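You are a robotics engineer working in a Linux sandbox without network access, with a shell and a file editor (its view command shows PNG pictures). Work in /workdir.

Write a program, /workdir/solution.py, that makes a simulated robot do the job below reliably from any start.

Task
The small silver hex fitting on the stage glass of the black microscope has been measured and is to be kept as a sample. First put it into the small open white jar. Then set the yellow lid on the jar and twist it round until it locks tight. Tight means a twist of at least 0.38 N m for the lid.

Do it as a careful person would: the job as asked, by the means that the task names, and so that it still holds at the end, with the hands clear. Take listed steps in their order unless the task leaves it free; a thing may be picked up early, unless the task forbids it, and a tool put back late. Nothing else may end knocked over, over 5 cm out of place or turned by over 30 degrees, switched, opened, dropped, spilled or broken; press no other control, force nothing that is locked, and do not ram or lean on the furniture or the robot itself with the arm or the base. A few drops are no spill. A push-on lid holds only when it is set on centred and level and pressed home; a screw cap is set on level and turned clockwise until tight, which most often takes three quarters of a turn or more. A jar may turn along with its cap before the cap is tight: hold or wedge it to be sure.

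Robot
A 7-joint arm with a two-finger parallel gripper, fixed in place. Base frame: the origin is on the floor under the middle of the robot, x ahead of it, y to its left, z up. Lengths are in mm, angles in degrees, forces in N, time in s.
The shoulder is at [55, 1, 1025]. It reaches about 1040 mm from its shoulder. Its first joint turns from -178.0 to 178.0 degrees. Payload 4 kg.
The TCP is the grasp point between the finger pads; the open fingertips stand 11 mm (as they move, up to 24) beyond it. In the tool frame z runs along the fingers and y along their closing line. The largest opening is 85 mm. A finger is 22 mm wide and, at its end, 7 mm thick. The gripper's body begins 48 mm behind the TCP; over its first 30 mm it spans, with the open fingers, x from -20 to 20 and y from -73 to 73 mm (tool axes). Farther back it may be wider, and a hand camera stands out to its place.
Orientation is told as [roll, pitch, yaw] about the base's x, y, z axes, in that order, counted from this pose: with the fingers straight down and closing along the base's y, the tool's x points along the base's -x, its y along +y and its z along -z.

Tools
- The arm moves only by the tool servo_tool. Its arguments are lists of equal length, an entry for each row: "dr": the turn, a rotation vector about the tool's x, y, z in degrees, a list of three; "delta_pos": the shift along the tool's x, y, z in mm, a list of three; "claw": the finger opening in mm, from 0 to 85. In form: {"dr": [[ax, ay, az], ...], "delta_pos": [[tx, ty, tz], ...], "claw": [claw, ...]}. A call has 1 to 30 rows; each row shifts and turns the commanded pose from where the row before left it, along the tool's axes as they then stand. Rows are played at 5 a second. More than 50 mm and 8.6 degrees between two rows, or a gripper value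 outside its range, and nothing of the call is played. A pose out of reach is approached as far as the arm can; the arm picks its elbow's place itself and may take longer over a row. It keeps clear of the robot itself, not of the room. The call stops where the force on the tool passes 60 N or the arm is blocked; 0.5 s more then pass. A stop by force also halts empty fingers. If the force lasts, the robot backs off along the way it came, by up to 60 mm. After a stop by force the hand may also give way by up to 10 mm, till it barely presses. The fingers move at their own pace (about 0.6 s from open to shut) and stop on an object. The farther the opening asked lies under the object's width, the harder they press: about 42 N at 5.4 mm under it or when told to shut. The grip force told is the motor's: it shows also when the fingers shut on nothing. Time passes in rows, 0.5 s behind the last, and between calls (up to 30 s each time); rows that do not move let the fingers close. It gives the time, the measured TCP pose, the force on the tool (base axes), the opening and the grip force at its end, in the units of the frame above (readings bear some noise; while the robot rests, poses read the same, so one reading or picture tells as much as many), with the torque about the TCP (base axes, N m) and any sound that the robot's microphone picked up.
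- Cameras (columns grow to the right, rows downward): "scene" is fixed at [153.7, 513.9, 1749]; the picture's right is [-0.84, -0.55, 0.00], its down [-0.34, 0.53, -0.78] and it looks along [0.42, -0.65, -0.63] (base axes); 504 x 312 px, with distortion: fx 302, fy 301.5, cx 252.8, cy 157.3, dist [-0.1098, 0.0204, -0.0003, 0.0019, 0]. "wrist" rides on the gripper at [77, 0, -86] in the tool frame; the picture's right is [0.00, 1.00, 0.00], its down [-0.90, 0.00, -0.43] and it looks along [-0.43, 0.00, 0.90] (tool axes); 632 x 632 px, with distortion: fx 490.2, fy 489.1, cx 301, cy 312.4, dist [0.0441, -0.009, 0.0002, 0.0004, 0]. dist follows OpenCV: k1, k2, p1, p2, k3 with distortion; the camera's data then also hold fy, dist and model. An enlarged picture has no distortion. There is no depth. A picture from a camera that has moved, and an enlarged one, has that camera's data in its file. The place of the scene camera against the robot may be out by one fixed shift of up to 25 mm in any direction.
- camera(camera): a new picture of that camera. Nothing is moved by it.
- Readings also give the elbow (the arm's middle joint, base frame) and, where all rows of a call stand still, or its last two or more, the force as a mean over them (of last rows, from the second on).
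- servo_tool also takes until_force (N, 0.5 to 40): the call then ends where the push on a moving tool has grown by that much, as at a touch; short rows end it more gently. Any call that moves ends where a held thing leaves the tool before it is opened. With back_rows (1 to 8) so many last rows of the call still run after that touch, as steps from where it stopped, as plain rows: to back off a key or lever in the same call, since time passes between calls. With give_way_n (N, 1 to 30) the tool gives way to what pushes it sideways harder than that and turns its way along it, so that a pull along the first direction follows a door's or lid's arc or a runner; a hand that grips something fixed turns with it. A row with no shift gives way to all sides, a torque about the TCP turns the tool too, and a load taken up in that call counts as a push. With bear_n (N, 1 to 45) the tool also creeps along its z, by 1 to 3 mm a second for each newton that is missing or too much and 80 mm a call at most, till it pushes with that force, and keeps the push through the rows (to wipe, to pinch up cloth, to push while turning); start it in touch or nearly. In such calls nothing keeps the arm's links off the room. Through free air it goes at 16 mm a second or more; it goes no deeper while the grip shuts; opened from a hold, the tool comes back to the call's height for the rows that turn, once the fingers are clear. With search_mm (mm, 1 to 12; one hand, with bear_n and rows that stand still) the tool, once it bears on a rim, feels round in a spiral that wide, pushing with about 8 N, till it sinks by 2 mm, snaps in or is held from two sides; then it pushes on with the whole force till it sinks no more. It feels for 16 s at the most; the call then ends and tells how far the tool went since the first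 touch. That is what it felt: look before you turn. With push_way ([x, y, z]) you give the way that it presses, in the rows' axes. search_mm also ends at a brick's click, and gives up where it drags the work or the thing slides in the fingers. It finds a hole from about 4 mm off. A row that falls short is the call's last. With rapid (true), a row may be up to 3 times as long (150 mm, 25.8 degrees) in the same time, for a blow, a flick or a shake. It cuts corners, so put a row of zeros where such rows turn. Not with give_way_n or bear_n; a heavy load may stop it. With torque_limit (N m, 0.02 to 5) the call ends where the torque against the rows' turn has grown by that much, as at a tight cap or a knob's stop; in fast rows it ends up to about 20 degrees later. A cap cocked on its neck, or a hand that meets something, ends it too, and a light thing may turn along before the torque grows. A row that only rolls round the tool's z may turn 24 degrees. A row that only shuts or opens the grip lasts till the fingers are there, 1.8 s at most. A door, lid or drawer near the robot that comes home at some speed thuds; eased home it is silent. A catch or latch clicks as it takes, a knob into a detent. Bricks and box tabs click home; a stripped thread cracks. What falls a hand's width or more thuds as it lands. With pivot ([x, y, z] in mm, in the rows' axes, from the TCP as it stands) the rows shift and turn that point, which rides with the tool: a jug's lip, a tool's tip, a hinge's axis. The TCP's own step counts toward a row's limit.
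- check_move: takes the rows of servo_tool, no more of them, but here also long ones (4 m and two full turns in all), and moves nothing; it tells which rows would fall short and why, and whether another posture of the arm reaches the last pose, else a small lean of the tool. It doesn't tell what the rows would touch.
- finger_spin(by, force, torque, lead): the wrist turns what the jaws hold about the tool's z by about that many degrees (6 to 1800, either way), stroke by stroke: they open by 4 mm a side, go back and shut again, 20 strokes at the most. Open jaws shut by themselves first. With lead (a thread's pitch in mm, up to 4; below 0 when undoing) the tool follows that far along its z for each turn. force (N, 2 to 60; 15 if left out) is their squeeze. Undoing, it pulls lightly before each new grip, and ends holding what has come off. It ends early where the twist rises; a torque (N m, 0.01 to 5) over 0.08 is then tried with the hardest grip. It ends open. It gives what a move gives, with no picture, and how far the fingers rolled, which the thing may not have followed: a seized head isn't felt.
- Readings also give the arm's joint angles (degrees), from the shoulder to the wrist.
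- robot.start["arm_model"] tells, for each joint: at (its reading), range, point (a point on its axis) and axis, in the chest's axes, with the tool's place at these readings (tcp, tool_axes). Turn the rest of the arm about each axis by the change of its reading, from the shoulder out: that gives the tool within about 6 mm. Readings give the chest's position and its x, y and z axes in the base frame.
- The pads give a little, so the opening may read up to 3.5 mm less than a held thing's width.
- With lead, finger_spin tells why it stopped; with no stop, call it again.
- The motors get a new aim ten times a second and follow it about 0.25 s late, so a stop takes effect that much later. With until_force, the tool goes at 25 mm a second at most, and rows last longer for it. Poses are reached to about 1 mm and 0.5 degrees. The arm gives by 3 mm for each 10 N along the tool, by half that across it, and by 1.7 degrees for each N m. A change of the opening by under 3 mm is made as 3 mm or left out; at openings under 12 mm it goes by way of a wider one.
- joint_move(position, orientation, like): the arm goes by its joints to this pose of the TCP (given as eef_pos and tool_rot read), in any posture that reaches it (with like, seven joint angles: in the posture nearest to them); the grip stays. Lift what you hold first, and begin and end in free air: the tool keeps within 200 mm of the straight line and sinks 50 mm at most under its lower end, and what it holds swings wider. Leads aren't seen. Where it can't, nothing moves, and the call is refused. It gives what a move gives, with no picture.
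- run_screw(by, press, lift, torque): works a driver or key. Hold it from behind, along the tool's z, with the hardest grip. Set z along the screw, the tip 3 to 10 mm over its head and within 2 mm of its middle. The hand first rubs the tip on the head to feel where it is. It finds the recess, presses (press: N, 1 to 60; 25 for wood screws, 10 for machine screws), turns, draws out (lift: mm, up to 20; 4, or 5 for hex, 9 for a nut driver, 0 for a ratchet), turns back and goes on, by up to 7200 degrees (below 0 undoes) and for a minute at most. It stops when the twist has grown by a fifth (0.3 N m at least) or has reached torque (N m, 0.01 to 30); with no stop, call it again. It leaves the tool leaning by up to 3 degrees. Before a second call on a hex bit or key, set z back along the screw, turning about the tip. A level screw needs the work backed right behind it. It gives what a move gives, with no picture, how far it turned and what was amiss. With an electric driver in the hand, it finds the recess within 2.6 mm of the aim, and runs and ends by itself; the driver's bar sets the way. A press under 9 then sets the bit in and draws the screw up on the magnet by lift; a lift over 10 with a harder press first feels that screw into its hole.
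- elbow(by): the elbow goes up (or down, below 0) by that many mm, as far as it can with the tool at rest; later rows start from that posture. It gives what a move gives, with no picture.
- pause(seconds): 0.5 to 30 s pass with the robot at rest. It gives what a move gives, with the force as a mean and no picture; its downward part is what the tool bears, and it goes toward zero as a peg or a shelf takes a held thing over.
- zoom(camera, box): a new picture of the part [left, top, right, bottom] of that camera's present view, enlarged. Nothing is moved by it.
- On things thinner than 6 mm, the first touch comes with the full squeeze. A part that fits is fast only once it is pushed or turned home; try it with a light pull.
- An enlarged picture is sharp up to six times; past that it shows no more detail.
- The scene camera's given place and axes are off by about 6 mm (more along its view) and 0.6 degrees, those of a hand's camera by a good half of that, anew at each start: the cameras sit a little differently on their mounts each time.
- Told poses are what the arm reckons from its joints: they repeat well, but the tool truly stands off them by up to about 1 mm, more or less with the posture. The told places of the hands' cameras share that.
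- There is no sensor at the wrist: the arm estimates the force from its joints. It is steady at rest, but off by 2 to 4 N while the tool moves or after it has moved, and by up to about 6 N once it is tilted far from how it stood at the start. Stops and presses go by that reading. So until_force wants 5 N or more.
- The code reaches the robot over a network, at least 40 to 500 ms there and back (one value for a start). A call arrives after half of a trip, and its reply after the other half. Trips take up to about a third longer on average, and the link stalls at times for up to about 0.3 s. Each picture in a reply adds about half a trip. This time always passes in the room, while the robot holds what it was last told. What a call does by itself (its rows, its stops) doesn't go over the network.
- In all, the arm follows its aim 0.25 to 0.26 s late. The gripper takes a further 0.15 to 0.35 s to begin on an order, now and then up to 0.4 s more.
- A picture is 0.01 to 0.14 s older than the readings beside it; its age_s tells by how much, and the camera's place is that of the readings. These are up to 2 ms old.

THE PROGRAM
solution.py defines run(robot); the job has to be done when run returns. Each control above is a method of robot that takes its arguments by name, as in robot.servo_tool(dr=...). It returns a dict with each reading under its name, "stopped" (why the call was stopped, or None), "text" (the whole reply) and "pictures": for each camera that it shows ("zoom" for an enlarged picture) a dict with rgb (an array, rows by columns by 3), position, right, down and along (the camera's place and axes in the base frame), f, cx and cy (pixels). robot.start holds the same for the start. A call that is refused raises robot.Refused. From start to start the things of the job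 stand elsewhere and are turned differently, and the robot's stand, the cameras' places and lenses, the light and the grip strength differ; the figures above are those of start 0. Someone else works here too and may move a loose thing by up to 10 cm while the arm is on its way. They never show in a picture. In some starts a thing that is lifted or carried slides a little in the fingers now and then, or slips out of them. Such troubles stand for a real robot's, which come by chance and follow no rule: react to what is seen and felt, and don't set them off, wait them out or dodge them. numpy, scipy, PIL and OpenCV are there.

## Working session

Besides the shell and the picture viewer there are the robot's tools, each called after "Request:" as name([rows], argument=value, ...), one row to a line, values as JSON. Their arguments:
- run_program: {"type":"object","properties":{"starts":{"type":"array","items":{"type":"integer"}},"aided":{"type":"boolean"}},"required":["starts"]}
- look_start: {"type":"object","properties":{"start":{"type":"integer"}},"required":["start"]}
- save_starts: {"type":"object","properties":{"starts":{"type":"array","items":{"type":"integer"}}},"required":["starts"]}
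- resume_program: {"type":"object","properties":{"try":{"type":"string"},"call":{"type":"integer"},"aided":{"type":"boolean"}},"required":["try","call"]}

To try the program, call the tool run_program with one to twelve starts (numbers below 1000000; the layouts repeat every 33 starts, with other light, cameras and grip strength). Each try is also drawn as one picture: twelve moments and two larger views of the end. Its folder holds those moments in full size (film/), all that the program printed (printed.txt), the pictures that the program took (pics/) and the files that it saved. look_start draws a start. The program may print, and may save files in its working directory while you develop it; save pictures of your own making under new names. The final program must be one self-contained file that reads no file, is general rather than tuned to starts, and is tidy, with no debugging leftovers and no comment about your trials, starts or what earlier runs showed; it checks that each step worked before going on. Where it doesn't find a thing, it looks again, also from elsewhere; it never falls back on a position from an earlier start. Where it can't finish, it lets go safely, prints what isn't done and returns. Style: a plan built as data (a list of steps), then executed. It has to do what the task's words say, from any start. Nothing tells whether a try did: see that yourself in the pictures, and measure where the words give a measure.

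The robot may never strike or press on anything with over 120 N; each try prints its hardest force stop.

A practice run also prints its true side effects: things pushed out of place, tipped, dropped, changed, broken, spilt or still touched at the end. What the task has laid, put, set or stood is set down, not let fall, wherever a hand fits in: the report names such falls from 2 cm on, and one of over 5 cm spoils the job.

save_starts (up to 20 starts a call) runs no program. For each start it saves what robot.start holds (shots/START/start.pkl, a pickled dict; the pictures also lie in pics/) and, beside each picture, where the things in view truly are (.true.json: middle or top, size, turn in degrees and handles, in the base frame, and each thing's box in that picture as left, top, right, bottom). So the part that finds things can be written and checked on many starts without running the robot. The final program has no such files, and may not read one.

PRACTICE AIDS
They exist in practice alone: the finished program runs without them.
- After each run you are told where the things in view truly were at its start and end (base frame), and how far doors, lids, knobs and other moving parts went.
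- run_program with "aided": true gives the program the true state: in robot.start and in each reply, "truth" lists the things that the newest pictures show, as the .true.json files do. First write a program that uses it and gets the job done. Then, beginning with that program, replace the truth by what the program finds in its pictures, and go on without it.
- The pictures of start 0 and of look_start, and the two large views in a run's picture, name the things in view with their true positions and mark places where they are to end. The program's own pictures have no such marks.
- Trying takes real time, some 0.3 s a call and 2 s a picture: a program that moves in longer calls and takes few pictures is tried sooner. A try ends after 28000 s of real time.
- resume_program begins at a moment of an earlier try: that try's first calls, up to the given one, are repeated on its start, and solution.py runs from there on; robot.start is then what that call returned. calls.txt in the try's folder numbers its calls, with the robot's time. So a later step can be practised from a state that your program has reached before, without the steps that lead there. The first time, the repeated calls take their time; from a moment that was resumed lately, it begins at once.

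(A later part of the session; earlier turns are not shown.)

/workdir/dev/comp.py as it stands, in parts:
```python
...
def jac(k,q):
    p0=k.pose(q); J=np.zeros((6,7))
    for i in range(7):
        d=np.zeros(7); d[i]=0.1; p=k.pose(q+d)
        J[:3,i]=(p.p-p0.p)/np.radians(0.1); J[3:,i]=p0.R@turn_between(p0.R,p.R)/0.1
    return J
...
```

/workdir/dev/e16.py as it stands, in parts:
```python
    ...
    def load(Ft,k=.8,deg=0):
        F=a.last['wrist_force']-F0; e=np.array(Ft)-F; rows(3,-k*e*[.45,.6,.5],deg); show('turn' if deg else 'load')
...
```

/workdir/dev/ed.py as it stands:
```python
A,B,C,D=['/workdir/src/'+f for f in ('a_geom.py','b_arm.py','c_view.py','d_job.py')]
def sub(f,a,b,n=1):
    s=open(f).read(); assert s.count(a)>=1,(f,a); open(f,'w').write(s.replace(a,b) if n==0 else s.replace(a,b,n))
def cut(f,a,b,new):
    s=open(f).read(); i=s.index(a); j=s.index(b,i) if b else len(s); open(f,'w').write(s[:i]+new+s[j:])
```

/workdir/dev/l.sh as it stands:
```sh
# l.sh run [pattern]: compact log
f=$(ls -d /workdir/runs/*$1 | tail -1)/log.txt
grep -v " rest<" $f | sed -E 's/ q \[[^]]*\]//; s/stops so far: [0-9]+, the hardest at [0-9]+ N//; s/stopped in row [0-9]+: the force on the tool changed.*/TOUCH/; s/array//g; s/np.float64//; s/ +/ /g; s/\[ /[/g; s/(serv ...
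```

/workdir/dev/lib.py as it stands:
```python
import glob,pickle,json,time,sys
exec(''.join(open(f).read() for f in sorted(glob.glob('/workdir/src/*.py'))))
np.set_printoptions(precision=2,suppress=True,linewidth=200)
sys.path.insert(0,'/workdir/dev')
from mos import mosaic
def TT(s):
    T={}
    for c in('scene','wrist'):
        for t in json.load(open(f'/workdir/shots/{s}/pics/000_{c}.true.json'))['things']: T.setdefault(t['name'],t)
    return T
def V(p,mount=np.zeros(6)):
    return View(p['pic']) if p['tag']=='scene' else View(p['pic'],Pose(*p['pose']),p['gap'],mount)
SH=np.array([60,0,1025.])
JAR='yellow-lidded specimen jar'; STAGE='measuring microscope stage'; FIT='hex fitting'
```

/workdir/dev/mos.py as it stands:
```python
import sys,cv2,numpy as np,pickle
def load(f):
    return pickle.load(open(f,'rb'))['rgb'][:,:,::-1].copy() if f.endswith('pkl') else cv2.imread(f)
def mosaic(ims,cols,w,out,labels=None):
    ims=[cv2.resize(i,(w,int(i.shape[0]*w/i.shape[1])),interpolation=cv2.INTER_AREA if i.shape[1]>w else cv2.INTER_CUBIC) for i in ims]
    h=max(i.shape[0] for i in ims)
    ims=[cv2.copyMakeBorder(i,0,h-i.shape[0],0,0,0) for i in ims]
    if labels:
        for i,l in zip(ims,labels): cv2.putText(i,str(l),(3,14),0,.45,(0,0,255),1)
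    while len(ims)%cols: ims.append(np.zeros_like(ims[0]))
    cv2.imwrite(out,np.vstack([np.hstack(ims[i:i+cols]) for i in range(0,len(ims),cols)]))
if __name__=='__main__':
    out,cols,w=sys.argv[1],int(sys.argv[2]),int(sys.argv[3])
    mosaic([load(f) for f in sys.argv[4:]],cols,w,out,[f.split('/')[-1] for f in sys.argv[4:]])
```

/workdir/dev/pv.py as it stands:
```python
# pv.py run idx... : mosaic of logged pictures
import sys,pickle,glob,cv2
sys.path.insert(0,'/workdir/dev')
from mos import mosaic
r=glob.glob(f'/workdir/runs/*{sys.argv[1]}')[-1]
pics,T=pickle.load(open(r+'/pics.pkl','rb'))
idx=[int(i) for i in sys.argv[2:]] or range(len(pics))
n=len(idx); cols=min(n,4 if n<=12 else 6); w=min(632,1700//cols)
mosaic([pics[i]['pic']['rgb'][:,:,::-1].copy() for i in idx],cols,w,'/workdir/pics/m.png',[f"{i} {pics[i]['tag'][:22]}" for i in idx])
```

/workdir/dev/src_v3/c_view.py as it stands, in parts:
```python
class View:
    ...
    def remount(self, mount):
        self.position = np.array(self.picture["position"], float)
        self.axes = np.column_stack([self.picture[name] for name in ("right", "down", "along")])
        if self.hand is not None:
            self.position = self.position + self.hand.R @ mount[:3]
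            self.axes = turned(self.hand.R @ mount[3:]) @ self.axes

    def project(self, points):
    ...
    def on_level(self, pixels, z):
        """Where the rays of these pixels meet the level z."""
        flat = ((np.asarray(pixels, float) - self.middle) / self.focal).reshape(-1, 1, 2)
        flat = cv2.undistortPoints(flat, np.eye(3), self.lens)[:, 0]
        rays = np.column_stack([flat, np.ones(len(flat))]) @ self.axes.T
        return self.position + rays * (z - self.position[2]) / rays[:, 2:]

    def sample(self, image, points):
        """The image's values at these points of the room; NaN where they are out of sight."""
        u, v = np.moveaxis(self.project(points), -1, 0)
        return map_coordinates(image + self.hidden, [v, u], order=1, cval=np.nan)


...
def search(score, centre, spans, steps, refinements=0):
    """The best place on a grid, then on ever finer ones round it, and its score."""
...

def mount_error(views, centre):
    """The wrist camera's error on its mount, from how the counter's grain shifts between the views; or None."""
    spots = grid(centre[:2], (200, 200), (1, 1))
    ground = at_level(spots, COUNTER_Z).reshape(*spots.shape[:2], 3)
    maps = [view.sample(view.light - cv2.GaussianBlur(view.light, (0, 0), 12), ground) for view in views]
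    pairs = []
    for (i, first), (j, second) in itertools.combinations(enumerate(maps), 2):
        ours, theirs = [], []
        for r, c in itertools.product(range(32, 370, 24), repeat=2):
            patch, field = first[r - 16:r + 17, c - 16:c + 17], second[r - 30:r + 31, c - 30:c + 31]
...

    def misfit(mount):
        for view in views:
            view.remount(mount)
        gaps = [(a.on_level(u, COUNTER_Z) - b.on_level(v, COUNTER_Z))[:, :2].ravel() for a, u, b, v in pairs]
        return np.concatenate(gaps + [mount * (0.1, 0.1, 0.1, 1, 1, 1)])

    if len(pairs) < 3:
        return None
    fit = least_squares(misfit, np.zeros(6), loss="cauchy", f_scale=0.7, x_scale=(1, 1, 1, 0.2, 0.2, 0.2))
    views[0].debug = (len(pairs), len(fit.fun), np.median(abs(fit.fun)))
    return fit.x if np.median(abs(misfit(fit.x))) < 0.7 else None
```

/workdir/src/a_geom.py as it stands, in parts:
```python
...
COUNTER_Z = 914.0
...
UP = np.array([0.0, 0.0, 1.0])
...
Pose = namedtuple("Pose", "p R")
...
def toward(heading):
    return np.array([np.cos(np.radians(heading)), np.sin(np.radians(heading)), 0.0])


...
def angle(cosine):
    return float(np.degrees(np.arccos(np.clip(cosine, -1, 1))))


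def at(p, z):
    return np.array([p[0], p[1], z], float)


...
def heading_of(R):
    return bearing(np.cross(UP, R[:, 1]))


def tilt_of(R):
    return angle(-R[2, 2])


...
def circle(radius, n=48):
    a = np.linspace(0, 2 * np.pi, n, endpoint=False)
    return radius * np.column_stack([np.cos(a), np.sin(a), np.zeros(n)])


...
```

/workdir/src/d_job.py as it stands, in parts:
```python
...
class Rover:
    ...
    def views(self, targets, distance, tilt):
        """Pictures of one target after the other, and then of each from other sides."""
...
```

```bash
cd /workdir; python dev/sum.py 066
```

```text
066_start1 ffpmmpsrwtBBBB grip 42 fill 0.39,1.13 REL -138 -148 +10 FAIL | put the fitting into the jar: there is no room for the hand | make room round the jar:  (out of reach) | T 0.56 N m. | Not done: put the jar back.
066_start2 ffmpppp grip 40 fill 0.24,0.26,0.25,0.25 REL None None  FAIL | put the fitting into the jar: the fitting is not between the fingers | put the fitting into the jar: the fitting does not go into the jar's mouth | put the fitting into the jar: there is no room for the hand | put the fitting into the jar: the fingers did not shut on the fitting | Not done: put the fitting into the jar; set the lid on the jar; run the lid down its thread; wedge the jar; twist the lid tight; p
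066_start3 ffpppp grip 0 fill 0.32,0.32 REL None None  FAIL | put the fitting into the jar: the fitting does not go into the jar's mouth | put the fitting into the jar: there is no clear way for the arm | put the fitting into the jar: there is no clear way for the arm | put the fitting into the jar: the fingers did not shut on the fitting | Not done: put the fitting into the jar; set the lid on the jar; run the lid down its thread; wedge the jar; twist the lid tight; p
066_start7 ffpsrwtB grip 25 fill 0.45 REL -41 -56 +15 DONE | T 0.49 N m.
066_start12 ffmpppp grip 34 fill 0.39,0.37,0.38,0.37 REL None None  FAIL | put the fitting into the jar:  (stopped in row 5: the held thing left the tool) | put the fitting into the jar: the fingers did not shut on the fitting | put the fitting into the jar: the fingers did not shut on the fitting | put the fitting into the jar: the fingers did not shut on the fitting | Not done: put the fitting into the jar; set the lid on the jar; run the lid down its thread; wedge the jar; twist the lid tight; p
066_start22 ffmmmm grip 38 fill  REL None None  FAIL | make room round the jar:  (out of reach) | make room round the jar: there is no room for the hand | make room round the jar: there is no room for the hand | make room round the jar: there is no room for the hand | Not done: make room round the jar; put the fitting into the jar; set the lid on the jar; run the lid down its thread; wedge the ja
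```

```bash
cd /workdir && sh dev/l.sh 066_start2 "." 170 | sed -n '/STEP put/,$p' | grep -v "swing<go" | sed -n '5,44p' | cut -c1-170
```

```text
 jar_is_filled False [0.24, 738.0] 0.0s
48 t103 grip<find_fitting<take_fitting [426.4 -347.1 1029.8] h-43.5 t0.3 r0.0 F [3. 0.2 0.9] Tz -0.08 g 85.2 0.1 
52 PIC 12 views<find_fitting<take_fitting<bottle_fitting<action fit[328, -718, 1155]y-107t0 jar[461, -383, 943]y18t0
 find_glass (([380.7, -730.8, 0. ]), (-45.7)) [0.38, 0.6, 0.52, 0.27] 0.5s
 find_standing_fitting (([329. , -713.6, 1140. ]), 'axis', ([0., 0.])) [0.23] 1.1s
53 t116 grip<take_fitting<bottle_fitting [381.1 -600.3 1249.3] h-91.7 t65.1 r0.2 F [-0.4 0.6 0.1] Tz -0.2 g 36.4 0.0 
56 PIC 13 take_fitting<bottle_fitting<action fit[328, -718, 1155]y-107t0 jar[461, -383, 943]y18t0
 find_standing_fitting (([329.4, -713.3, 1140. ]), 'axis', ([0., 0.])) [0.24] 0.1s
57 t122 move<take_fitting<bottle_fitting [344. -671.4 1180.4] h-109.5 t60.0 r-0.2 F [1.1 1.6 2.9] Tz -0.19 g 36.4 0.1 
58 t124 move<settle<take_fitting [334.1 -699.4 1176.5] h-109.4 t60.0 r0.5 F [0.9 2.2 1.9] Tz -0.37 g 36.4 0.1 
59 t125 grip<take<take_fitting [334.3 -699.2 1176.8] h-109.4 t60.1 r0.5 F [0.9 2.2 2.4] Tz -0.33 g 20.4 41.0 
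61 PIC 14 take_fitting<bottle_fitting<action fit[327, -718, 1155]y-108t0 jar[461, -383, 943]y18t0
 find_standing_fitting (([326.9, -714. , 1140. ]), 'axis', ([0., 0.])) [0.33] 0.1s
62 t128 move<take_fitting<bottle_fitting [350.7 -652. 1196.1] h-109.4 t60.1 r0.5 F [-0.4 -0.5 1.6] Tz -0.14 g 8.4 2.1 
64 PIC 15 take_fitting<bottle_fitting<action fit[346, -672, 1155]y-108t0 jar[461, -383, 943]y18t0
put the fitting into the jar: the fitting is not between the fingers
65 t131 let_go [350.7 -652.2 1195.8] h-109.4 t60.1 r0.5 F [-0.2 -0.2 2. ] Tz -0.14 g 0.0 33.0 
66 t132 grip<release<let_go [350.7 -652.2 1195.8] h-109.4 t60.1 r0.5 F [-0.2 -0.2 2.1] Tz -0.14 g 14.0 0.0 
67 t136 let_go [364.8 -611.1 1231.6] h-109.3 t60.1 r0.4 F [0. -1.3 2.7] Tz -0.27 g 14.0 0.0 
STEP put the fitting into the jar call 67
68 t137 grip<look_down_on_jar<bottle_fitting [365.4 -610.8 1230.6] h-109.4 t60.1 r0.5 F [0.3 -0.1 2.8] Tz -0.17 g 62.8 0.0 
72 PIC 16 look_down_on_jar<bottle_fitting<action fit[346, -672, 1155]y-108t0 jar[461, -383, 943]y18t0 lid[569, -328, 921]y-135t0
 find_jar [458.6 -380.7 972. ] [1.33, 0.79] 0.0s
 jar_is_filled False [0.26, 730.0] 0.0s
73 t147 grip<find_fitting<take_fitting [425.9 -349.9 1030. ] h-43.8 t0.2 r0.0 F [1.4 0. 0.7] Tz -0.03 g 85.2 0.1 
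77 PIC 17 views<find_fitting<take_fitting<bottle_fitting<action fit[346, -672, 1155]y-108t0 jar[461, -383, 943]y18t0
 find_glass (([380.8, -730.5, 0. ]), (-45.8)) [0.49, 0.6, 0.52, 0.28] 0.4s
 find_standing_fitting (([346.8, -668.1, 1140. ]), 'axis', ([0., 0.])) [0.32] 1.1s
78 t159 grip<take_fitting<bottle_fitting [384. -598.6 1249.4] h-91.3 t64.9 r0.1 F [2. 2.2 0.6] Tz -0.38 g 35.6 0.0 
81 PIC 18 take_fitting<bottle_fitting<action fit[346, -672, 1155]y-108t0 jar[461, -383, 943]y18t0 lid[569, -328, 921]y-135t0
 find_standing_fitting (([346.8, -667.7, 1140. ]), 'axis', ([0., 0.])) [0.31] 0.1s
82 t165 move<take_fitting<bottle_fitting [367.1 -626.9 1180.5] h-117.1 t60.1 r0.1 F [1.2 2.1 3.6] Tz -0.19 g 35.6 0.1 
83 t167 move<settle<take_fitting [353.5 -655.5 1175.9] h-116.6 t59.6 r-0.2 F [1.2 1. 4.1] Tz -0.35 g 35.6 0.0 
84 t168 grip<take<take_fitting [353.8 -655.2 1176.2] h-116.6 t59.7 r-0.2 F [1.4 1.3 4.5] Tz -0.31 g 20.0 41.0 
86 PIC 19 take_fitting<bottle_fitting<action fit[345, -672, 1155]y-107t0 jar[461, -383, 943]y18t0
 find_standing_fitting (([345.3, -667.4, 1140. ]), 'axis', ([0., 0.])) [0.34] 0.1s
87 t172 move<take_fitting<bottle_fitting [375.6 -610.9 1195.9] h-116.6 t59.6 r-0.1 F [0.3 0.4 1.3] Tz -0.28 g 20.0 40.8 
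89 PIC 20 take_fitting<bottle_fitting<action fit[367, -627, 1175]y-107t0 jar[461, -383, 943]y18t0 lid[569, -328, 921]y-135t0
 find_held_fitting (([366.6, -623.8, 1157.9]), 'axis', ([0. , -0.1])) [0.32] 0.4s
90 t178 move<carry<bottle_fitting [505.9 -287.2 1037.7] h-116.5 t59.7 r-0.3 F [-0.6 -1.5 0.1] Tz -0.07 g 20.0 41.1 
```

```bash
cd /workdir && sh dev/l.sh 066_start3 "." 170 | sed -n '/STEP put/,$p' | grep -v "swing<go" | sed -n '14,50p' | cut -c1-170
```

```text
39 t95 move<settle<take_fitting [615.8 -201.6 1175.2] h30.9 t65.1 r0.0 F [-1. -2.2 -2.2] Tz 0.24 g 36.4 0.0 
40 t96 grip<take<take_fitting [615.5 -202. 1175.5] h30.9 t64.7 r0.0 F [-0.8 -1.7 -2.2] Tz 0.18 g 20.4 38.6 
42 PIC 10 take_fitting<bottle_fitting<action fit[629, -194, 1155]y86t0 jar[475, 177, 943]y128t0
 find_standing_fitting (([628.1, -193.7, 1140. ]), 'axis', ([0., 0.])) [0.3] 0.1s
43 t99 move<take_fitting<bottle_fitting [572.3 -227.5 1195.3] h30.9 t64.7 r0.0 F [-0.2 -2.3 -2.8] Tz 0.05 g 20.4 39.3 
45 PIC 11 take_fitting<bottle_fitting<action fit[586, -220, 1175]y86t0 jar[475, 177, 943]y128t0
 find_held_fitting (([585. , -219.6, 1161. ]), 'axis', ([0., 0.])) [0.3] 0.4s
46 t108 move<carry<bottle_fitting [382.1 228.8 1038.7] h-28.9 t64.7 r-0.1 F [-1.2 -1.9 -3.4] Tz 0.3 g 20.4 38.7 
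48 PIC 12 bottle_fitting<action fit[396, 221, 1018]y26t0 jar[475, 177, 943]y128t0 lid[367, 270, 921]y-90t0
 find_held_fitting (([395.6, 221.6, 1002.7]), 'axis', ([0. , -0.2])) [0.33] 0.4s
 find_jar [474.5 177.6 972. ] [0.89, 0.79] 0.0s
49 t111 move<bottle_fitting<action [461.4 184. 1020.4] h-29.0 t64.6 r-0.1 F [-1. -1.3 -3. ] Tz 0.2 g 20.4 38.8 
51 PIC 13 bottle_fitting<action fit[475, 177, 999]y25t0 jar[475, 177, 943]y128t0 lid[367, 270, 921]y-90t0
 find_held_fitting (([480.6, 174.5, 982.2]), 'axis', ([-8.7, 4.7])) [0.33] 0.4s
52 t114 move<settle<bottle_fitting [461.2 184.8 1017.9] h-29.1 t54.8 r0.0 F [-1.5 -0.2 -3. ] Tz 0.02 g 20.4 38.5 
 jar_shows True [0.72] 0.0s
53 t116 feel<bottle_fitting<action [460.7 184.8 1009. ] h-29.1 t54.9 r0.0 F [-0.2 -0.1 -1.7] Tz 0.03 g 20.4 38.5 TOUCH
54 t117 move<bottle_fitting<action [461.4 184.1 1038.4] h-29.0 t54.8 r0.0 F [-2.3 -1. -4. ] Tz 0.02 g 20.4 39.2 
55 t118 move<carry<bottle_fitting [383.1 228.9 1040.7] h-29.0 t54.9 r0.0 F [0.3 -3. -3. ] Tz 0.32 g 20.4 38.7 
57 PIC 14 bottle_fitting<action fit[394, 223, 1017]y26t10 jar[475, 177, 943]y128t0 lid[367, 270, 921]y-90t0
 find_held_fitting (([397.5, 221.4, 997.5]), 'axis', ([-0.1, 0. ])) [0.32] 0.5s
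 find_jar [474.6 177.2 972. ] [1.09, 0.8] 0.0s
58 t121 move<bottle_fitting<action [460.5 184. 1027.2] h-29.1 t54.9 r0.0 F [-2.5 -1.1 -3.8] Tz 0.27 g 20.4 39.0 
60 PIC 15 bottle_fitting<action fit[471, 178, 1004]y26t10 jar[475, 177, 943]y128t0 lid[367, 270, 921]y-90t0
 find_held_fitting (([474.1, 177.3, 984.3]), 'axis', ([-0.2, 0.1])) [0.31] 0.4s
61 t123 move<settle<bottle_fitting [460.7 183.7 1018.7] h-29.0 t54.9 r0.0 F [-1.7 -1.9 -3.2] Tz 0.42 g 20.4 38.6 
 jar_shows True [0.7] 0.0s
62 t126 feel<bottle_fitting<action [461.2 184.1 1008.8] h-29.1 t54.9 r0.0 F [0.6 -2.1 -1. ] Tz 0.26 g 20.0 39.4 TOUCH
63 t127 move<bottle_fitting<action [461. 183.6 1041.3] h-29.0 t54.7 r0.1 F [0.3 -0.6 -4.6] Tz -0.1 g 20.0 39.2 
64 t128 move<carry<bottle_fitting [383.9 228.2 1040.1] h-29.0 t54.7 r0.1 F [-0.6 0.3 -3.1] Tz 0.08 g 20.0 38.6 
66 PIC 16 bottle_fitting<action fit[394, 222, 1017]y25t11 jar[475, 177, 943]y128t0 lid[367, 270, 921]y-90t0
 find_held_fitting (([397.4, 221.4, 999. ]), 'axis', ([0.1, -0. ])) [0.33] 0.4s
 find_jar [474.4 177.4 972. ] [1.03, 0.8] 0.0s
67 t131 move<bottle_fitting<action [460.9 183.6 1025.5] h-29.0 t54.7 r0.0 F [-1.9 -1.1 -2.7] Tz 0.21 g 20.0 38.2 
69 PIC 17 bottle_fitting<action fit[471, 178, 1002]y25t11 jar[475, 177, 943]y128t0 lid[367, 270, 921]y-90t0
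 find_held_fitting (([474. , 177.2, 983.3]), 'axis', ([0., 0.])) [0.3] 0.4s
70 t134 move<settle<bottle_fitting [461.3 184.5 1018. ] h-29.1 t54.7 r0.1 F [-1.1 -1.9 -0.5] Tz 0.42 g 20.0 38.7 
```

```bash
cd /workdir && cat > dev/acc.py <<'E'
exec(open('/workdir/dev/lib.py').read())
import re
for d in sorted(sum((glob.glob(f'/workdir/runs/{n}_start*') for n in sys.argv[1:]),[])):
    pics,_=pickle.load(open(d+'/pics.pkl','rb')); E=[]
    for p in pics:
        T={t['name']:t for t in p['truth'] or []}
        for name,r,a in p['finds']:
            k={'find_jar':JAR,'find_lid':'lid','find_standing_fitting':FIT}.get(name)
            if k in T and r is not None:
                q=r[0] if name=='find_standing_fitting' else r
                e=at(np.array(q)-T[k]['centre'],0); R=p['pose'][1]; h=toward(heading_of(R))
                if np.linalg.norm(e)<15 and np.linalg.norm(q-p['pose'][0])<130: E.append((tilt_of(R),e@h,e@np.cross(UP,h),*e[:2]))
    E=np.array(E).reshape(-1,5); m=[l for l in open(d+'/log.txt') if 'mount_error' in l]
    print(d.split('/')[-1],m[-1].split('mount_error')[1].strip()[:70] if m else '', ' '.join(f"t{lo}:{E[s,1:3].mean(0).round(1)}" for lo,hi in((0,15),(15,45),(45,90)) for s in [(E[:,0]>=lo)&(E[:,0]<hi)] if s.any()))
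E
python dev/acc.py 065 066
cat > dev/slide.py <<'E'
exec(open('/workdir/dev/lib.py').read())
for d in sorted(sum((glob.glob(f'/workdir/runs/{n}_start*') for n in sys.argv[1:]),[])):
    pics,_=pickle.load(open(d+'/pics.pkl','rb')); out=[]
    for i,p in enumerate(pics):
        T={t['name']:t for t in p['truth'] or []}; P,R=p['pose']
        for k,lo,hi in ((FIT,17,32),('lid',43,50)):
            if k in T and lo<p['gap']<hi and np.linalg.norm(T[k]['centre']-P)<45:
                e=T[k]['centre']-P; h=toward(heading_of(R))
                f=[x for x in p['finds'] if 'held' in x[0] and x[1] is not None]
                est='' if not f else '(%.0f,%.0f,t%.0f)'%((f[0][1][0]+f[0][1][1][:,2]*(15 if k==FIT else 0)-P)@h,(f[0][1][0]+f[0][1][1][:,2]*(15 if k==FIT else 0)-P)[2],angle(f[0][1][1][2,2]))
                out.append(f"{k[:1]}{i}:{e@h:.0f},{e[2]:.0f},t{T[k].get('tilt')}{est}")
    print(d.split('/')[-1],' '.join(out))
E
python dev/slide.py 065 066
```

```text
065_start0 [-3.6  0.3  2.2 -0.   0.2  0.4] [10.0, 1652.0, 0.21] 0.9s t0:[ 0.  -0.1] t15:[ 1.  -0.1] t45:[ 1.1 -0.8]
065_start1  
065_start2  
065_start3 [-1.4  4.1 -3.1  0.4  0.3  0.6] [10.0, 1518.0, 0.17] 0.8s t0:[-0.2  1. ]
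065_start4 [-1.1 -1.9  0.8  0.1  0.1 -0.1] [10.0, 1674.0, 0.14] 0.7s t0:[-0.2 -0.2] t45:[-1.3 -0.4]
065_start5 [-5.5 -0.8 10.8  0.3  0.5 -0.1] [10.0, 1842.0, 0.14] 0.7s t0:[-0.5  1.3] t45:[-1.1 -0. ]
066_start1 [-2.3 -2.  -0.4  0.2  0.3 -0.4] [10.0, 1724.0, 0.37] 0.9s t0:[-0.5  0.5] t15:[-1.3 -0.1] t45:[-3.7 -0.2]
066_start12 [ 2.8  0.7  1.6 -0.3 -0.3  0. ] [10.0, 1836.0, 0.15] 0.8s t0:[-0.6 -0.4] t15:[-0.7 -1. ] t45:[ 4.2 -0.5]
066_start2 [-1.7 -1.1 -3.8 -0.1  0.4  0.9] [10.0, 1736.0, 0.43] 0.6s t0:[-3.6 -0. ] t45:[-4.3 -2.3]
066_start22 [ 6.7  4.4 -2.3 -0.2 -0.1  1.6] [10.0, 1692.0, 0.32] 0.7s t45:[-1.4 -0.3]
066_start3 [-1.   4.2 -2.8  0.4  0.2  0.6] [10.0, 1512.0, 0.17] 0.7s t0:[-0.4  0.6] t45:[-0.6  0.2]
066_start7 [-2.1 -1.5 -3.4 -0.2 -0.2 -0.2] [10.0, 1558.0, 0.18] 0.8s t0:[0.8 1. ] t15:[0.1 1.3]
065_start0 h10:12,-19,t0 h11:12,-19,t0(14,-19,t5) h12:12,-19,t0(15,-20,t5) h13:10,-19,t5(11,-19,t5) l17:0,-15,t0(-1,-16,t0) l18:0,-14,t0(-1,-16,t0)
065_start1 
065_start2 
065_start3 
065_start4 h13:14,-20,t0 h14:14,-20,t0(14,-25,t0) h15:14,-20,t0(15,-26,t0) h16:14,-20,t0(13,-23,t0)
065_start5 h17:13,-21,t0 h18:13,-21,t0(13,-24,t0) h19:13,-27,t2(14,-35,t0) h20:13,-27,t2(14,-34,t0) h21:13,-27,t2(13,-31,t0) h22:13,-31,t3(13,-32,t0) h23:13,-31,t3(14,-38,t1) h24:13,-31,t3(13,-36,t0) h25:13,-34,t3(13,-40,t0) h26:13,-34,t4(13,-40,t0)
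066_start1 h25:17,-21,t0 h26:16,-21,t0(15,-23,t0) h27:16,-21,t0(13,-22,t0) h28:15,-22,t0(13,-22,t0) l31:0,-14,t0(-1,-13,t0) l32:-0,-13,t0(-1,-13,t0)
066_start12 h24:15,-21,t0 h25:15,-22,t0(16,-25,t0)
066_start2 h14:20,-22,t0 h19:19,-21,t0 h20:18,-21,t0(16,-24,t0) h21:19,-22,t0(16,-24,t0) h22:18,-22,t0(18,-28,t0) h23:18,-22,t3(19,-27,t5) h24:16,-23,t8(15,-30,t5) h25:18,-22,t3(21,-31,t5) h26:17,-23,t7(19,-32,t0) h27:17,-28,t7(14,-30,t5) h28:20,-26,t2(17,-29,t0)
066_start22 
066_start3 h10:16,-20,t0 h11:15,-20,t0(15,-19,t0) h12:16,-21,t0(15,-21,t0) h13:16,-21,t0(19,-23,t10) h14:12,-24,t10(16,-28,t0) h15:12,-23,t10(15,-28,t0) h16:11,-23,t11(15,-26,t0) h17:12,-23,t11(15,-27,t0) h18:12,-23,t11(15,-25,t0) h19:11,-23,t11(15,-27,t0)
066_start7 l15:-1,-14,t0(-1,-14,t0) l16:-2,-14,t0(-1,-14,t0) l17:-1,-14,t0(-1,-14,t0)
```

```bash
cd /workdir && cat > dev/v7.py <<'E'
exec(open('/workdir/dev/lib.py').read())
ims=[]
for r in ('065_start0','066_start2','066_start1'):
    pics,_=pickle.load(open(f'/workdir/runs/{r}/pics.pkl','rb')); S=[p for p in pics if p['tag'].startswith('survey')]
    mount=pics[-1]['mount']
    for k,im in enumerate((S[2]['pic']['rgb'],np.mean([p['pic']['rgb'] for p in S],0).astype(np.uint8))):
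        v=V(S[2],mount); P,R=S[2]['pose']; 
        c=v.project(P+R@(0,-48,0)).astype(int); x0,y0=max(0,c[0]-70),c[1]-70
        crop=cv2.resize(im[y0:y0+140,x0:x0+140,::-1],None,fx=4,fy=4,interpolation=cv2.INTER_CUBIC)
        for x in (-11,11):
            for y in (-42.5,-49.5):
                for z in (11,-26):
                    u=(v.project(P+R@(x,y,z))-(x0,y0)+.5)*4; cv2.circle(crop,tuple(u.astype(int)),3,(0,0,255),-1)
        ims.append(crop)
mosaic(ims[0::2]+ims[1::2],3,520,'/workdir/pics/m.png')
E
python dev/v7.py
```

```text
(no output)
```

View /workdir/pics/m.png

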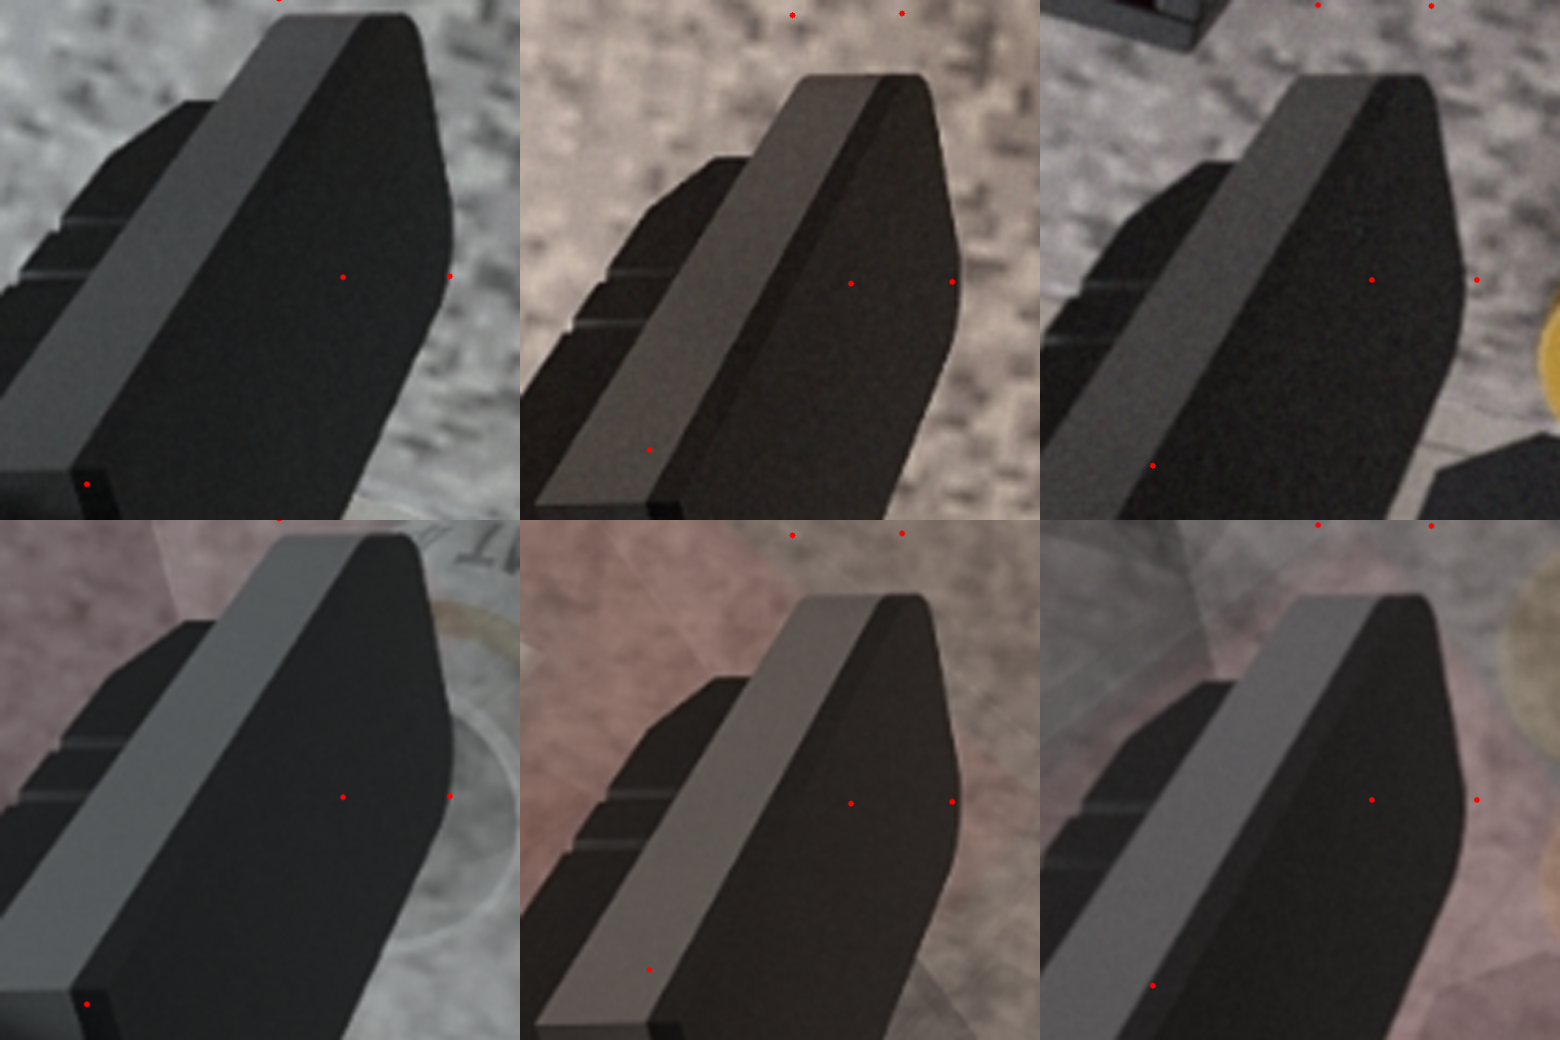

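```bash
cd /workdir && python - <<'E'
exec(open('dev/ed.py').read())
sub(C,"def mount_error(views, centre):",'''def fingertip_pixels(views):
    """The tips of the open fingers in the first view: for each, its place in the room and its pixel."""
    view, light = views[0], np.mean([view.light for view in views], axis=0)
    hand, half = view.hand, view.gap / 2
    edges = ([((10.4, half + y, 10.4), (1, 0, 1)) for y in (1.5, 2.5, 3.5, 4.5, 5.5)]
             + [((x, half, 11), (0, -1, 0)) for x in (-6, -3, 0, 3, 6)]
             + [((-11, half, z), (0, -1, 0)) for z in (-6, -2, 2)])
    for side in (-1, 1):
        points, outward = np.moveaxis(np.array(edges) * (1, side, 1) @ hand.R.T, 1, 0)

        def contrast(shifts):
            middle = hand.p + points + (shifts @ hand.R.T[:2])[:, None]
            outside, inside = (map_coordinates(light, view.project(middle + d * outward).T[::-1], order=1)
                               for d in (0.4, -0.4))
            return np.clip(outside - inside, -0.9, 0.9).mean(0)

        shift, _ = search(contrast, (0, 0), (10, 10), (0.4, 0.4), 2)
        tip = hand.p + points.mean(0)
        yield tip, view.project(tip + shift @ hand.R.T[:2])


def mount_error(views, centre):''')
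sub(C,'''from how the counter's grain shifts between the views; or None."""''','''from the fingertips and from how the counter's grain shifts
    between the views; or None."""''')
cut(C,"    def misfit(mount):",None,'''    def misfit(mount):
        for view in views:
            view.remount(mount)
        gaps = np.concatenate([(a.on_level(u, COUNTER_Z) - b.on_level(v, COUNTER_Z))[:, :2].ravel()
                               for a, u, b, v in pairs])
        fingers = [3 * (views[0].project(tip) - pixel) for tip, pixel in tips]
        return np.concatenate([np.tanh(gaps / 3) * 3 * np.sqrt(1600 / len(gaps)), *fingers,
                               mount * (0.5, 0.5, 0.5, 4, 4, 4)])

    if len(pairs) < 3:
        return None
    tips = list(fingertip_pixels(views))
    fit = least_squares(misfit, np.zeros(6), x_scale=(1, 1, 1, 0.2, 0.2, 0.2))
    views[0].debug = (len(pairs), len(fit.fun), np.median(abs(fit.fun)), *fit.fun[-10:-6] / 3)
    return fit.x if np.median(abs(misfit(fit.x))) < 1.0 else None
''')
E
cat > dev/acc2.py <<'E'
exec(open('/workdir/dev/lib.py').read())
def fancy(a): return [Pose(*x) if isinstance(x,tuple) else x for x in a]
for d in sorted(sum((glob.glob(f'/workdir/runs/{n}_start*') for n in sys.argv[1:]),[])):
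    pics,_=pickle.load(open(d+'/pics.pkl','rb')); E=[]
    S=[p for p in pics if p['tag'].startswith('survey')][:5]
    f=[x for p in S for x in p['finds'] if x[0]=='mount_error']
    if not f: continue
    vs=[V(p) for p in S]; mount=mount_error(vs,f[0][2][0])
    if mount is None: print(d,vs[0].debug); continue
    for p in pics:
        T={t['name']:t for t in p['truth'] or []}
        for name,r,a in p['finds']:
            k={'find_jar':JAR,'find_lid':'lid','find_standing_fitting':FIT}.get(name)
            if k in T and r is not None and np.linalg.norm(np.array(T[k]['centre'])-p['pose'][0])<140:
                a=fancy(a); a[0]=at(T[k]['centre'],a[0][2]); a[1]=8
                r=globals()[name](V(p,mount),*a)
                if r is None: continue
                q=r[0] if name=='find_standing_fitting' else r
                e=at(np.array(q)-T[k]['centre'],0); R=p['pose'][1]; h=toward(heading_of(R))
                if np.linalg.norm(e)<15: E.append((tilt_of(R),e@h,e@np.cross(UP,h),*e[:2]))
    E=np.array(E).reshape(-1,5)
    print(d.split('/')[-1],mount.round(1),np.round(vs[0].debug[2:],1), ' '.join(f"t{lo}:{E[s,1:3].mean(0).round(1)}" for lo,hi in((0,15),(15,45),(45,90)) for s in [(E[:,0]>=lo)&(E[:,0]<hi)] if s.any()))
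E
python dev/acc2.py 065 066
```

```text
065_start0 [-2.9 -0.3  2.1  0.   0.1  0.1] [ 0.3 -1.2  0.2 -0.3 -1.4] t0:[0.4 0.5] t15:[1.3 0.2] t45:[ 1.4 -0.1]
065_start3 [-1.2  3.5 -1.7  0.7  0.1 -0.3] [ 0.3 -1.1  1.2 -0.7 -2.1] t0:[0.3 1.8]
065_start4 [-0.8 -1.5  3.3  0.2 -0.1 -0. ] [ 0.3 -0.4 -1.4  1.2 -1.4] t0:[-0.2 -0.3] t45:[-0.7 -0.7]
065_start5 [-4.4  0.2 10.7  0.5  0.3 -0.1] [ 0.2  0.1 -1.6  1.7 -0.6] t0:[0.  0.7] t45:[-0.4 -0.4]
066_start1 [-1.2 -2.5  3.7 -0.1 -0.1 -0.1] [ 0.5 -1.6 -1.7  0.8 -2.2] t0:[0.5 0.4] t15:[-0.1 -0. ] t45:[-2.1  0.1]
066_start12 [ 3.1  0.4  2.6 -0.5 -0.4  0.3] [ 0.2 -1.  -1.   0.2 -0.6] t0:[-0.1 -0.6] t15:[-0.4 -0.5] t45:[0.9 0.2]
066_start2 [ 1.8 -2.9 -1.4 -0.2 -0.3  0.4] [ 0.7 -3.9 -1.8  1.2 -4.4] t0:[-1.5  1.3] t45:[-1.7 -1. ]
066_start22 [ 6.7  2.2  0.5 -0.1 -0.3  0.5] [ 0.4 -2.4  0.9 -1.5 -3.2] t45:[-1.1  0.1]
066_start3 [-0.9  3.5 -1.6  0.7  0.1 -0.3] [ 0.3 -0.9  1.3 -0.8 -1.8] t0:[-0.1  1.2] t45:[0.2 0.3]
066_start7 [-1.8 -0.7 -2.3 -0.1 -0.4 -0.2] [ 0.3  0.2 -1.1  1.3 -0.5] t0:[1.  0.7] t15:[0.4 0.9]
```

```bash
cd /workdir && cat > dev/acc3.py <<'E'
exec(open('/workdir/dev/lib.py').read())
src=open('/workdir/src/c_view.py').read(); src=src[src.index('def mount_error'):]
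src=src.replace('def mount_error','def me2').replace('view.remount(mount)','view.remount(mount[:6])').replace('on_level(u, COUNTER_Z)','on_level(u, COUNTER_Z+mount[6])').replace('on_level(v, COUNTER_Z)','on_level(v, COUNTER_Z+mount[6])').replace('(0.5, 0.5, 0.5, 4, 4, 4)','(0.5, 0.5, 0.5, 4, 4, 4,W)').replace('np.zeros(6), x_scale=(1, 1, 1, 0.2, 0.2, 0.2)','np.zeros(7)')
src=src.replace("    return fit.x if","    misfit(fit.x); views[0].pp=[(views.index(a),views.index(b),np.median((a.on_level(u, COUNTER_Z+fit.x[6]) - b.on_level(v, COUNTER_Z+fit.x[6]))[:, :2],0).round(1).tolist()) for a,u,b,v in pairs if a is views[0] or b is views[-1]]\n    return fit.x if")
exec(src)
for d in ['065_start0','065_start5','066_start1','066_start2','066_start22']:
    pics,_=pickle.load(open('/workdir/runs/'+d+'/pics.pkl','rb'))
    S=[p for p in pics if p['tag'].startswith('survey')][:5]
    f=[x for p in S for x in p['finds'] if x[0]=='mount_error']
    for W in (100,.01):
        vs=[V(p) for p in S]; m=me2(vs,f[0][2][0]); print(d,m.round(1),np.round(vs[0].debug[2:],2))
    print('   ',vs[0].pp, [round(p['pic']['age_s'],2) for p in S if 'age_s' in p['pic']])
E
python dev/acc3.py
```

```text
065_start0 [-2.9 -0.3  2.1  0.   0.1  0.1 -0. ] [ 0.26  0.2  -0.3  -1.39 -0.48]
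065_start0 [-2.9 -0.3  2.1  0.   0.1  0.1 -0. ] [ 0.26  0.21 -0.3  -1.39 -0.48]
    [(0, 1, [-0.1, 0.2]), (0, 2, [-0.2, -0.4]), (0, 3, [-0.1, -0.4]), (0, 4, [-0.4, -0.3]), (1, 4, [-0.3, -0.4]), (2, 4, [-0.3, 0.1]), (3, 4, [-0.4, 0.2])] [0.02, 0.03, 0.03, 0.03, 0.03]
065_start5 [-4.4  0.2 10.7  0.5  0.3 -0.1 -0. ] [ 0.24 -1.59  1.72 -0.63 -0.74]
065_start5 [-4.2  0.2 10.6  0.5  0.3 -0.  -0.6] [ 0.2  -1.01  1.45 -0.15 -0.7 ]
    [(0, 1, [0.2, 0.6]), (0, 2, [-0.2, 0.3]), (0, 3, [-0.1, 0.2]), (0, 4, [-0.0, 0.2]), (1, 4, [-0.2, -0.3]), (2, 4, [0.2, -0.1]), (3, 4, [0.1, 0.0])] [0.1, 0.1, 0.08, 0.09, 0.08]
066_start1 [-1.1 -2.5  3.7 -0.1 -0.1 -0.1 -0. ] [ 0.5  -1.66  0.79 -2.16 -0.19]
066_start1 [-0.3 -2.5  3.6 -0.1 -0.3 -0.2 -1.9] [ 0.22 -0.2   0.06 -0.34 -0.05]
    [(0, 1, [0.1, -0.2]), (0, 2, [0.2, 0.2]), (0, 3, [0.1, -0.3]), (0, 4, [-0.2, 0.1]), (1, 4, [-0.2, 0.3]), (2, 4, [-0.4, -0.0]), (3, 4, [-0.3, 0.4])] [0.05, 0.04, 0.05, 0.02, 0.03]
066_start2 [ 1.8 -2.9 -1.4 -0.2 -0.3  0.4 -0. ] [ 0.67 -1.84  1.24 -4.38  0.3 ]
066_start2 [ 2.4 -2.6 -1.6 -0.2 -0.3  0.6 -2.2] [ 0.55 -0.47  0.57 -3.64  0.39]
    [(0, 1, [-0.3, 0.3]), (0, 2, [-1.3, 0.0]), (0, 3, [-1.2, -0.6]), (0, 4, [-0.9, 0.3]), (1, 4, [-0.6, 0.2]), (2, 4, [0.3, 0.4]), (3, 4, [0.3, 1.0])] [0.13, 0.14, 0.13, 0.12, 0.13]
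066_start22 [ 6.7  2.2  0.5 -0.1 -0.3  0.5 -0. ] [ 0.45  0.93 -1.49 -3.16  1.11]
066_start22 [ 7.2  2.3  0.4 -0.1 -0.4  0.6 -1. ] [ 0.48  1.89 -2.03 -2.24  1.2 ]
    [(0, 1, [1.0, 0.5]), (0, 2, [0.8, 0.5]), (0, 3, [1.0, 1.0]), (0, 4, [0.3, 0.3]), (1, 4, [-0.8, -0.2]), (2, 4, [-0.6, -0.2]), (3, 4, [-0.9, -0.6])] [0.04, 0.02, 0.04, 0.02, 0.03]
```

```bash
cd /workdir && sh dev/l.sh 066_start12 "." 170 | sed -n '/STEP put/,$p' | grep -v "swing<go" | sed -n '6,28p' | cut -c1-170; python dev/pv.py 066_start12 23 24 25; grep -n "left the tool" runs/066_start12/log.txt | head -1 | cut -c1-250
```

```text
80 t141 grip<find_fitting<take_fitting [457. 328.9 1030.1] h39.7 t0.1 r0.0 F [-0.8 2.3 2. ] Tz 0.09 g 85.3 0.1 
84 PIC 22 views<find_fitting<take_fitting<bottle_fitting<action fit[705, 17, 1155]y160t0 jar[491, 358, 943]y-1t0
 find_glass (([689.1, 47.8, 0. ]), (0.4)) [0.72, 0.6, 0.12, 0.44] 0.5s
 find_standing_fitting (([706.3, 16.7, 1140. ]), 'axis', ([0., 0.])) [0.25] 1.2s
85 t151 grip<take_fitting<bottle_fitting [561.8 96.7 1249.6] h-20.5 t65.0 r0.2 F [0.4 0.9 1.6] Tz 0.17 g 36.0 0.1 
89 PIC 23 take_fitting<bottle_fitting<action fit[705, 17, 1155]y160t0 jar[491, 358, 943]y-1t0
 find_standing_fitting (([704.7, 16.7, 1140. ]), 'axis', ([0., 0.])) [0.27] 0.1s
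90 t165 move<take_fitting<bottle_fitting [665.2 -6.7 1178.7] h31.5 t65.0 r0.3 F [-0.4 -1.1 1.8] Tz 0.37 g 36.0 0.1 
91 t167 move<settle<take_fitting [691.9 8.7 1175.3] h31.6 t64.9 r0.1 F [-0.5 0.2 1.3] Tz -0.05 g 36.0 0.0 
92 t168 grip<take<take_fitting [692.1 8.8 1176.2] h31.5 t64.9 r0.1 F [-0.4 0.3 0.9] Tz -0.05 g 20.0 34.1 
94 PIC 24 take_fitting<bottle_fitting<action fit[705, 16, 1155]y160t0 jar[491, 358, 943]y-1t0
 find_standing_fitting (([705.9, 16.7, 1140. ]), 'axis', ([0., 0.])) [0.32] 0.1s
95 t171 move<take_fitting<bottle_fitting [649.7 -17.8 1195.6] h31.5 t64.8 r0.1 F [2.2 1.7 0.5] Tz 0.18 g 20.0 34.2 
97 PIC 25 take_fitting<bottle_fitting<action fit[663, -10, 1174]y163t0 jar[491, 358, 943]y-1t0
 find_held_fitting (([663.6, -9.4, 1155.4]), 'axis', ([0.1, 0. ])) [0.36] 0.4s
98 t174 move<carry<bottle_fitting [525.6 5.1 1238.9] h58.7 t64.7 r0.1 F [-1.8 2.6 1.4] Tz -0.16 g 0.0 25.5 heard: thud stopped in row 5: the held thing left the tool; the
put the fitting into the jar: the arm did not get there (stopped in row 5: the held thing left the tool; the commanded pose is now the measured one)
99 t176 let_go [525.6 5.1 1238.8] h58.8 t64.7 r-0.0 F [-1.4 2.7 0.6] Tz -0.19 g 0.0 26.0 
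100 t177 grip<release<let_go [525.6 5.2 1238.8] h58.8 t64.7 r0.0 F [-1.4 2.9 0.6] Tz -0.2 g 14.0 0.1 
101 t180 let_go [502.3 -33.5 1270. ] h58.8 t64.7 r-0.0 F [-0.4 2.8 0.1] Tz -0.11 g 14.0 0.1 
STEP put the fitting into the jar call 101
102 t181 grip<look_down_on_jar<bottle_fitting [502.4 -33.3 1269.9] h58.8 t64.7 r-0.0 F [-0.5 2.8 0.2] Tz -0.12 g 62.0 0.1 
106 PIC 26 look_down_on_jar<bottle_fitting<action fit[510, 60, 926]y96t99 jar[491, 358, 943]y-1t0 lid[500, 515, 921]y-90t0
135:98 t174 servo move<carry<bottle_fitting [ 525.6    5.1 1238.9] h58.7 t64.7 r0.1 F [-1.8  2.6  1.4] Tz -0.16 g 0.0 25.5 q [-36  12   1  90 -64  90 103] heard: thud stopped in row 5: the held thing left the tool; the commanded pose is now the measu
```

View /workdir/pics/m.png

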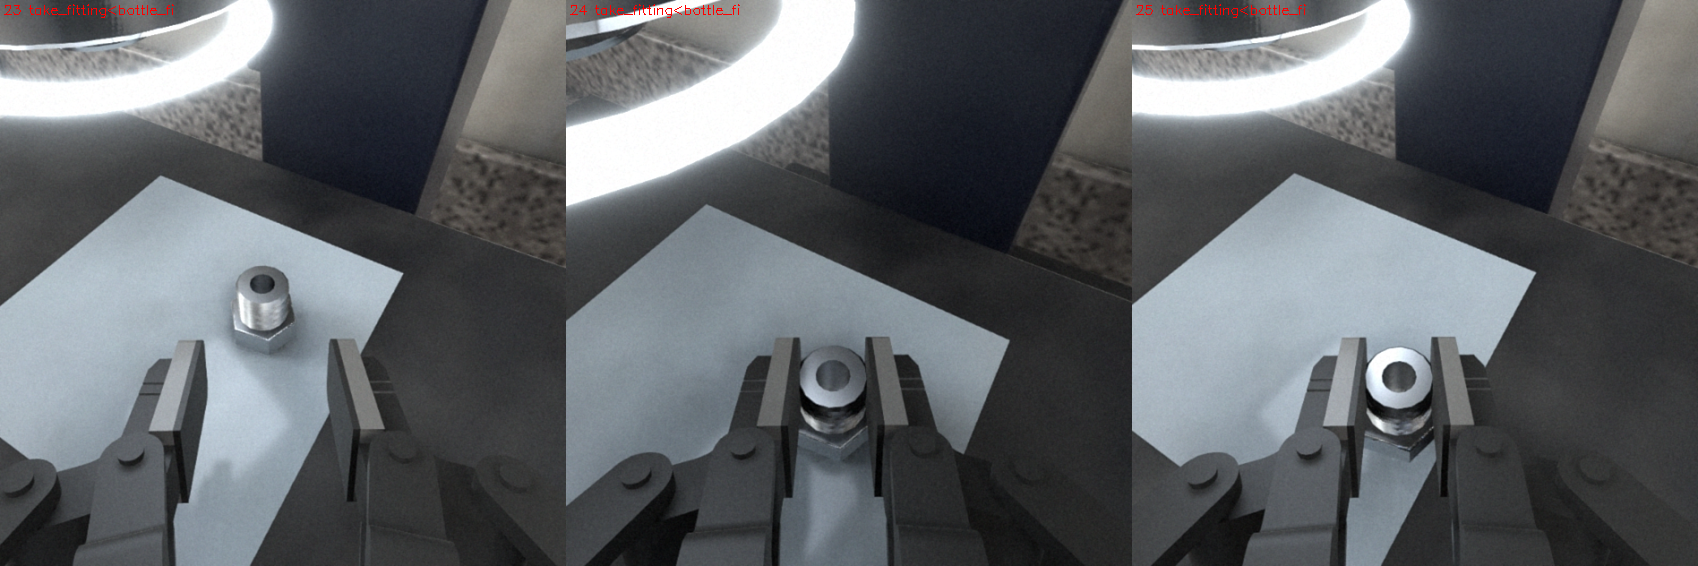

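```bash
cd /workdir && python - <<'E'
exec(open('/workdir/dev/lib.py').read())
for r in ('066_start12','066_start2','065_start5'):
    pics,_=pickle.load(open(f'/workdir/runs/{r}/pics.pkl','rb'))
    for i,p in enumerate(pics):
        for t in p['truth'] or []:
            if t['name']==FIT and t['centre'][2]<950:
                v=V(p,p['mount']); s=v.sample(v.light,np.array([t['centre']],float))
                if np.isfinite(s[0]): print(r,i,p['tag'][:20],t,v.project(np.array(t['centre'],float)).round())
E
```

```text
066_start12 28 take_fitting<bottle_ {'name': 'hex fitting', 'centre': [510.0, 60.0, 926.0], 'size': [30.0, 26.0, 30.0], 'yaw': 96.0, 'tilt': 99, 'foot_top_z': [905.0, 948.0]} [308. 516.]
066_start12 31 take_fitting<bottle_ {'name': 'hex fitting', 'centre': [510.0, 60.0, 926.0], 'size': [30.0, 26.0, 30.0], 'yaw': 96.0, 'tilt': 99, 'foot_top_z': [905.0, 948.0]} [307. 516.]
066_start12 34 take_fitting<bottle_ {'name': 'hex fitting', 'centre': [510.0, 60.0, 926.0], 'size': [30.0, 26.0, 30.0], 'yaw': 96.0, 'tilt': 99, 'foot_top_z': [905.0, 948.0]} [311. 510.]
```

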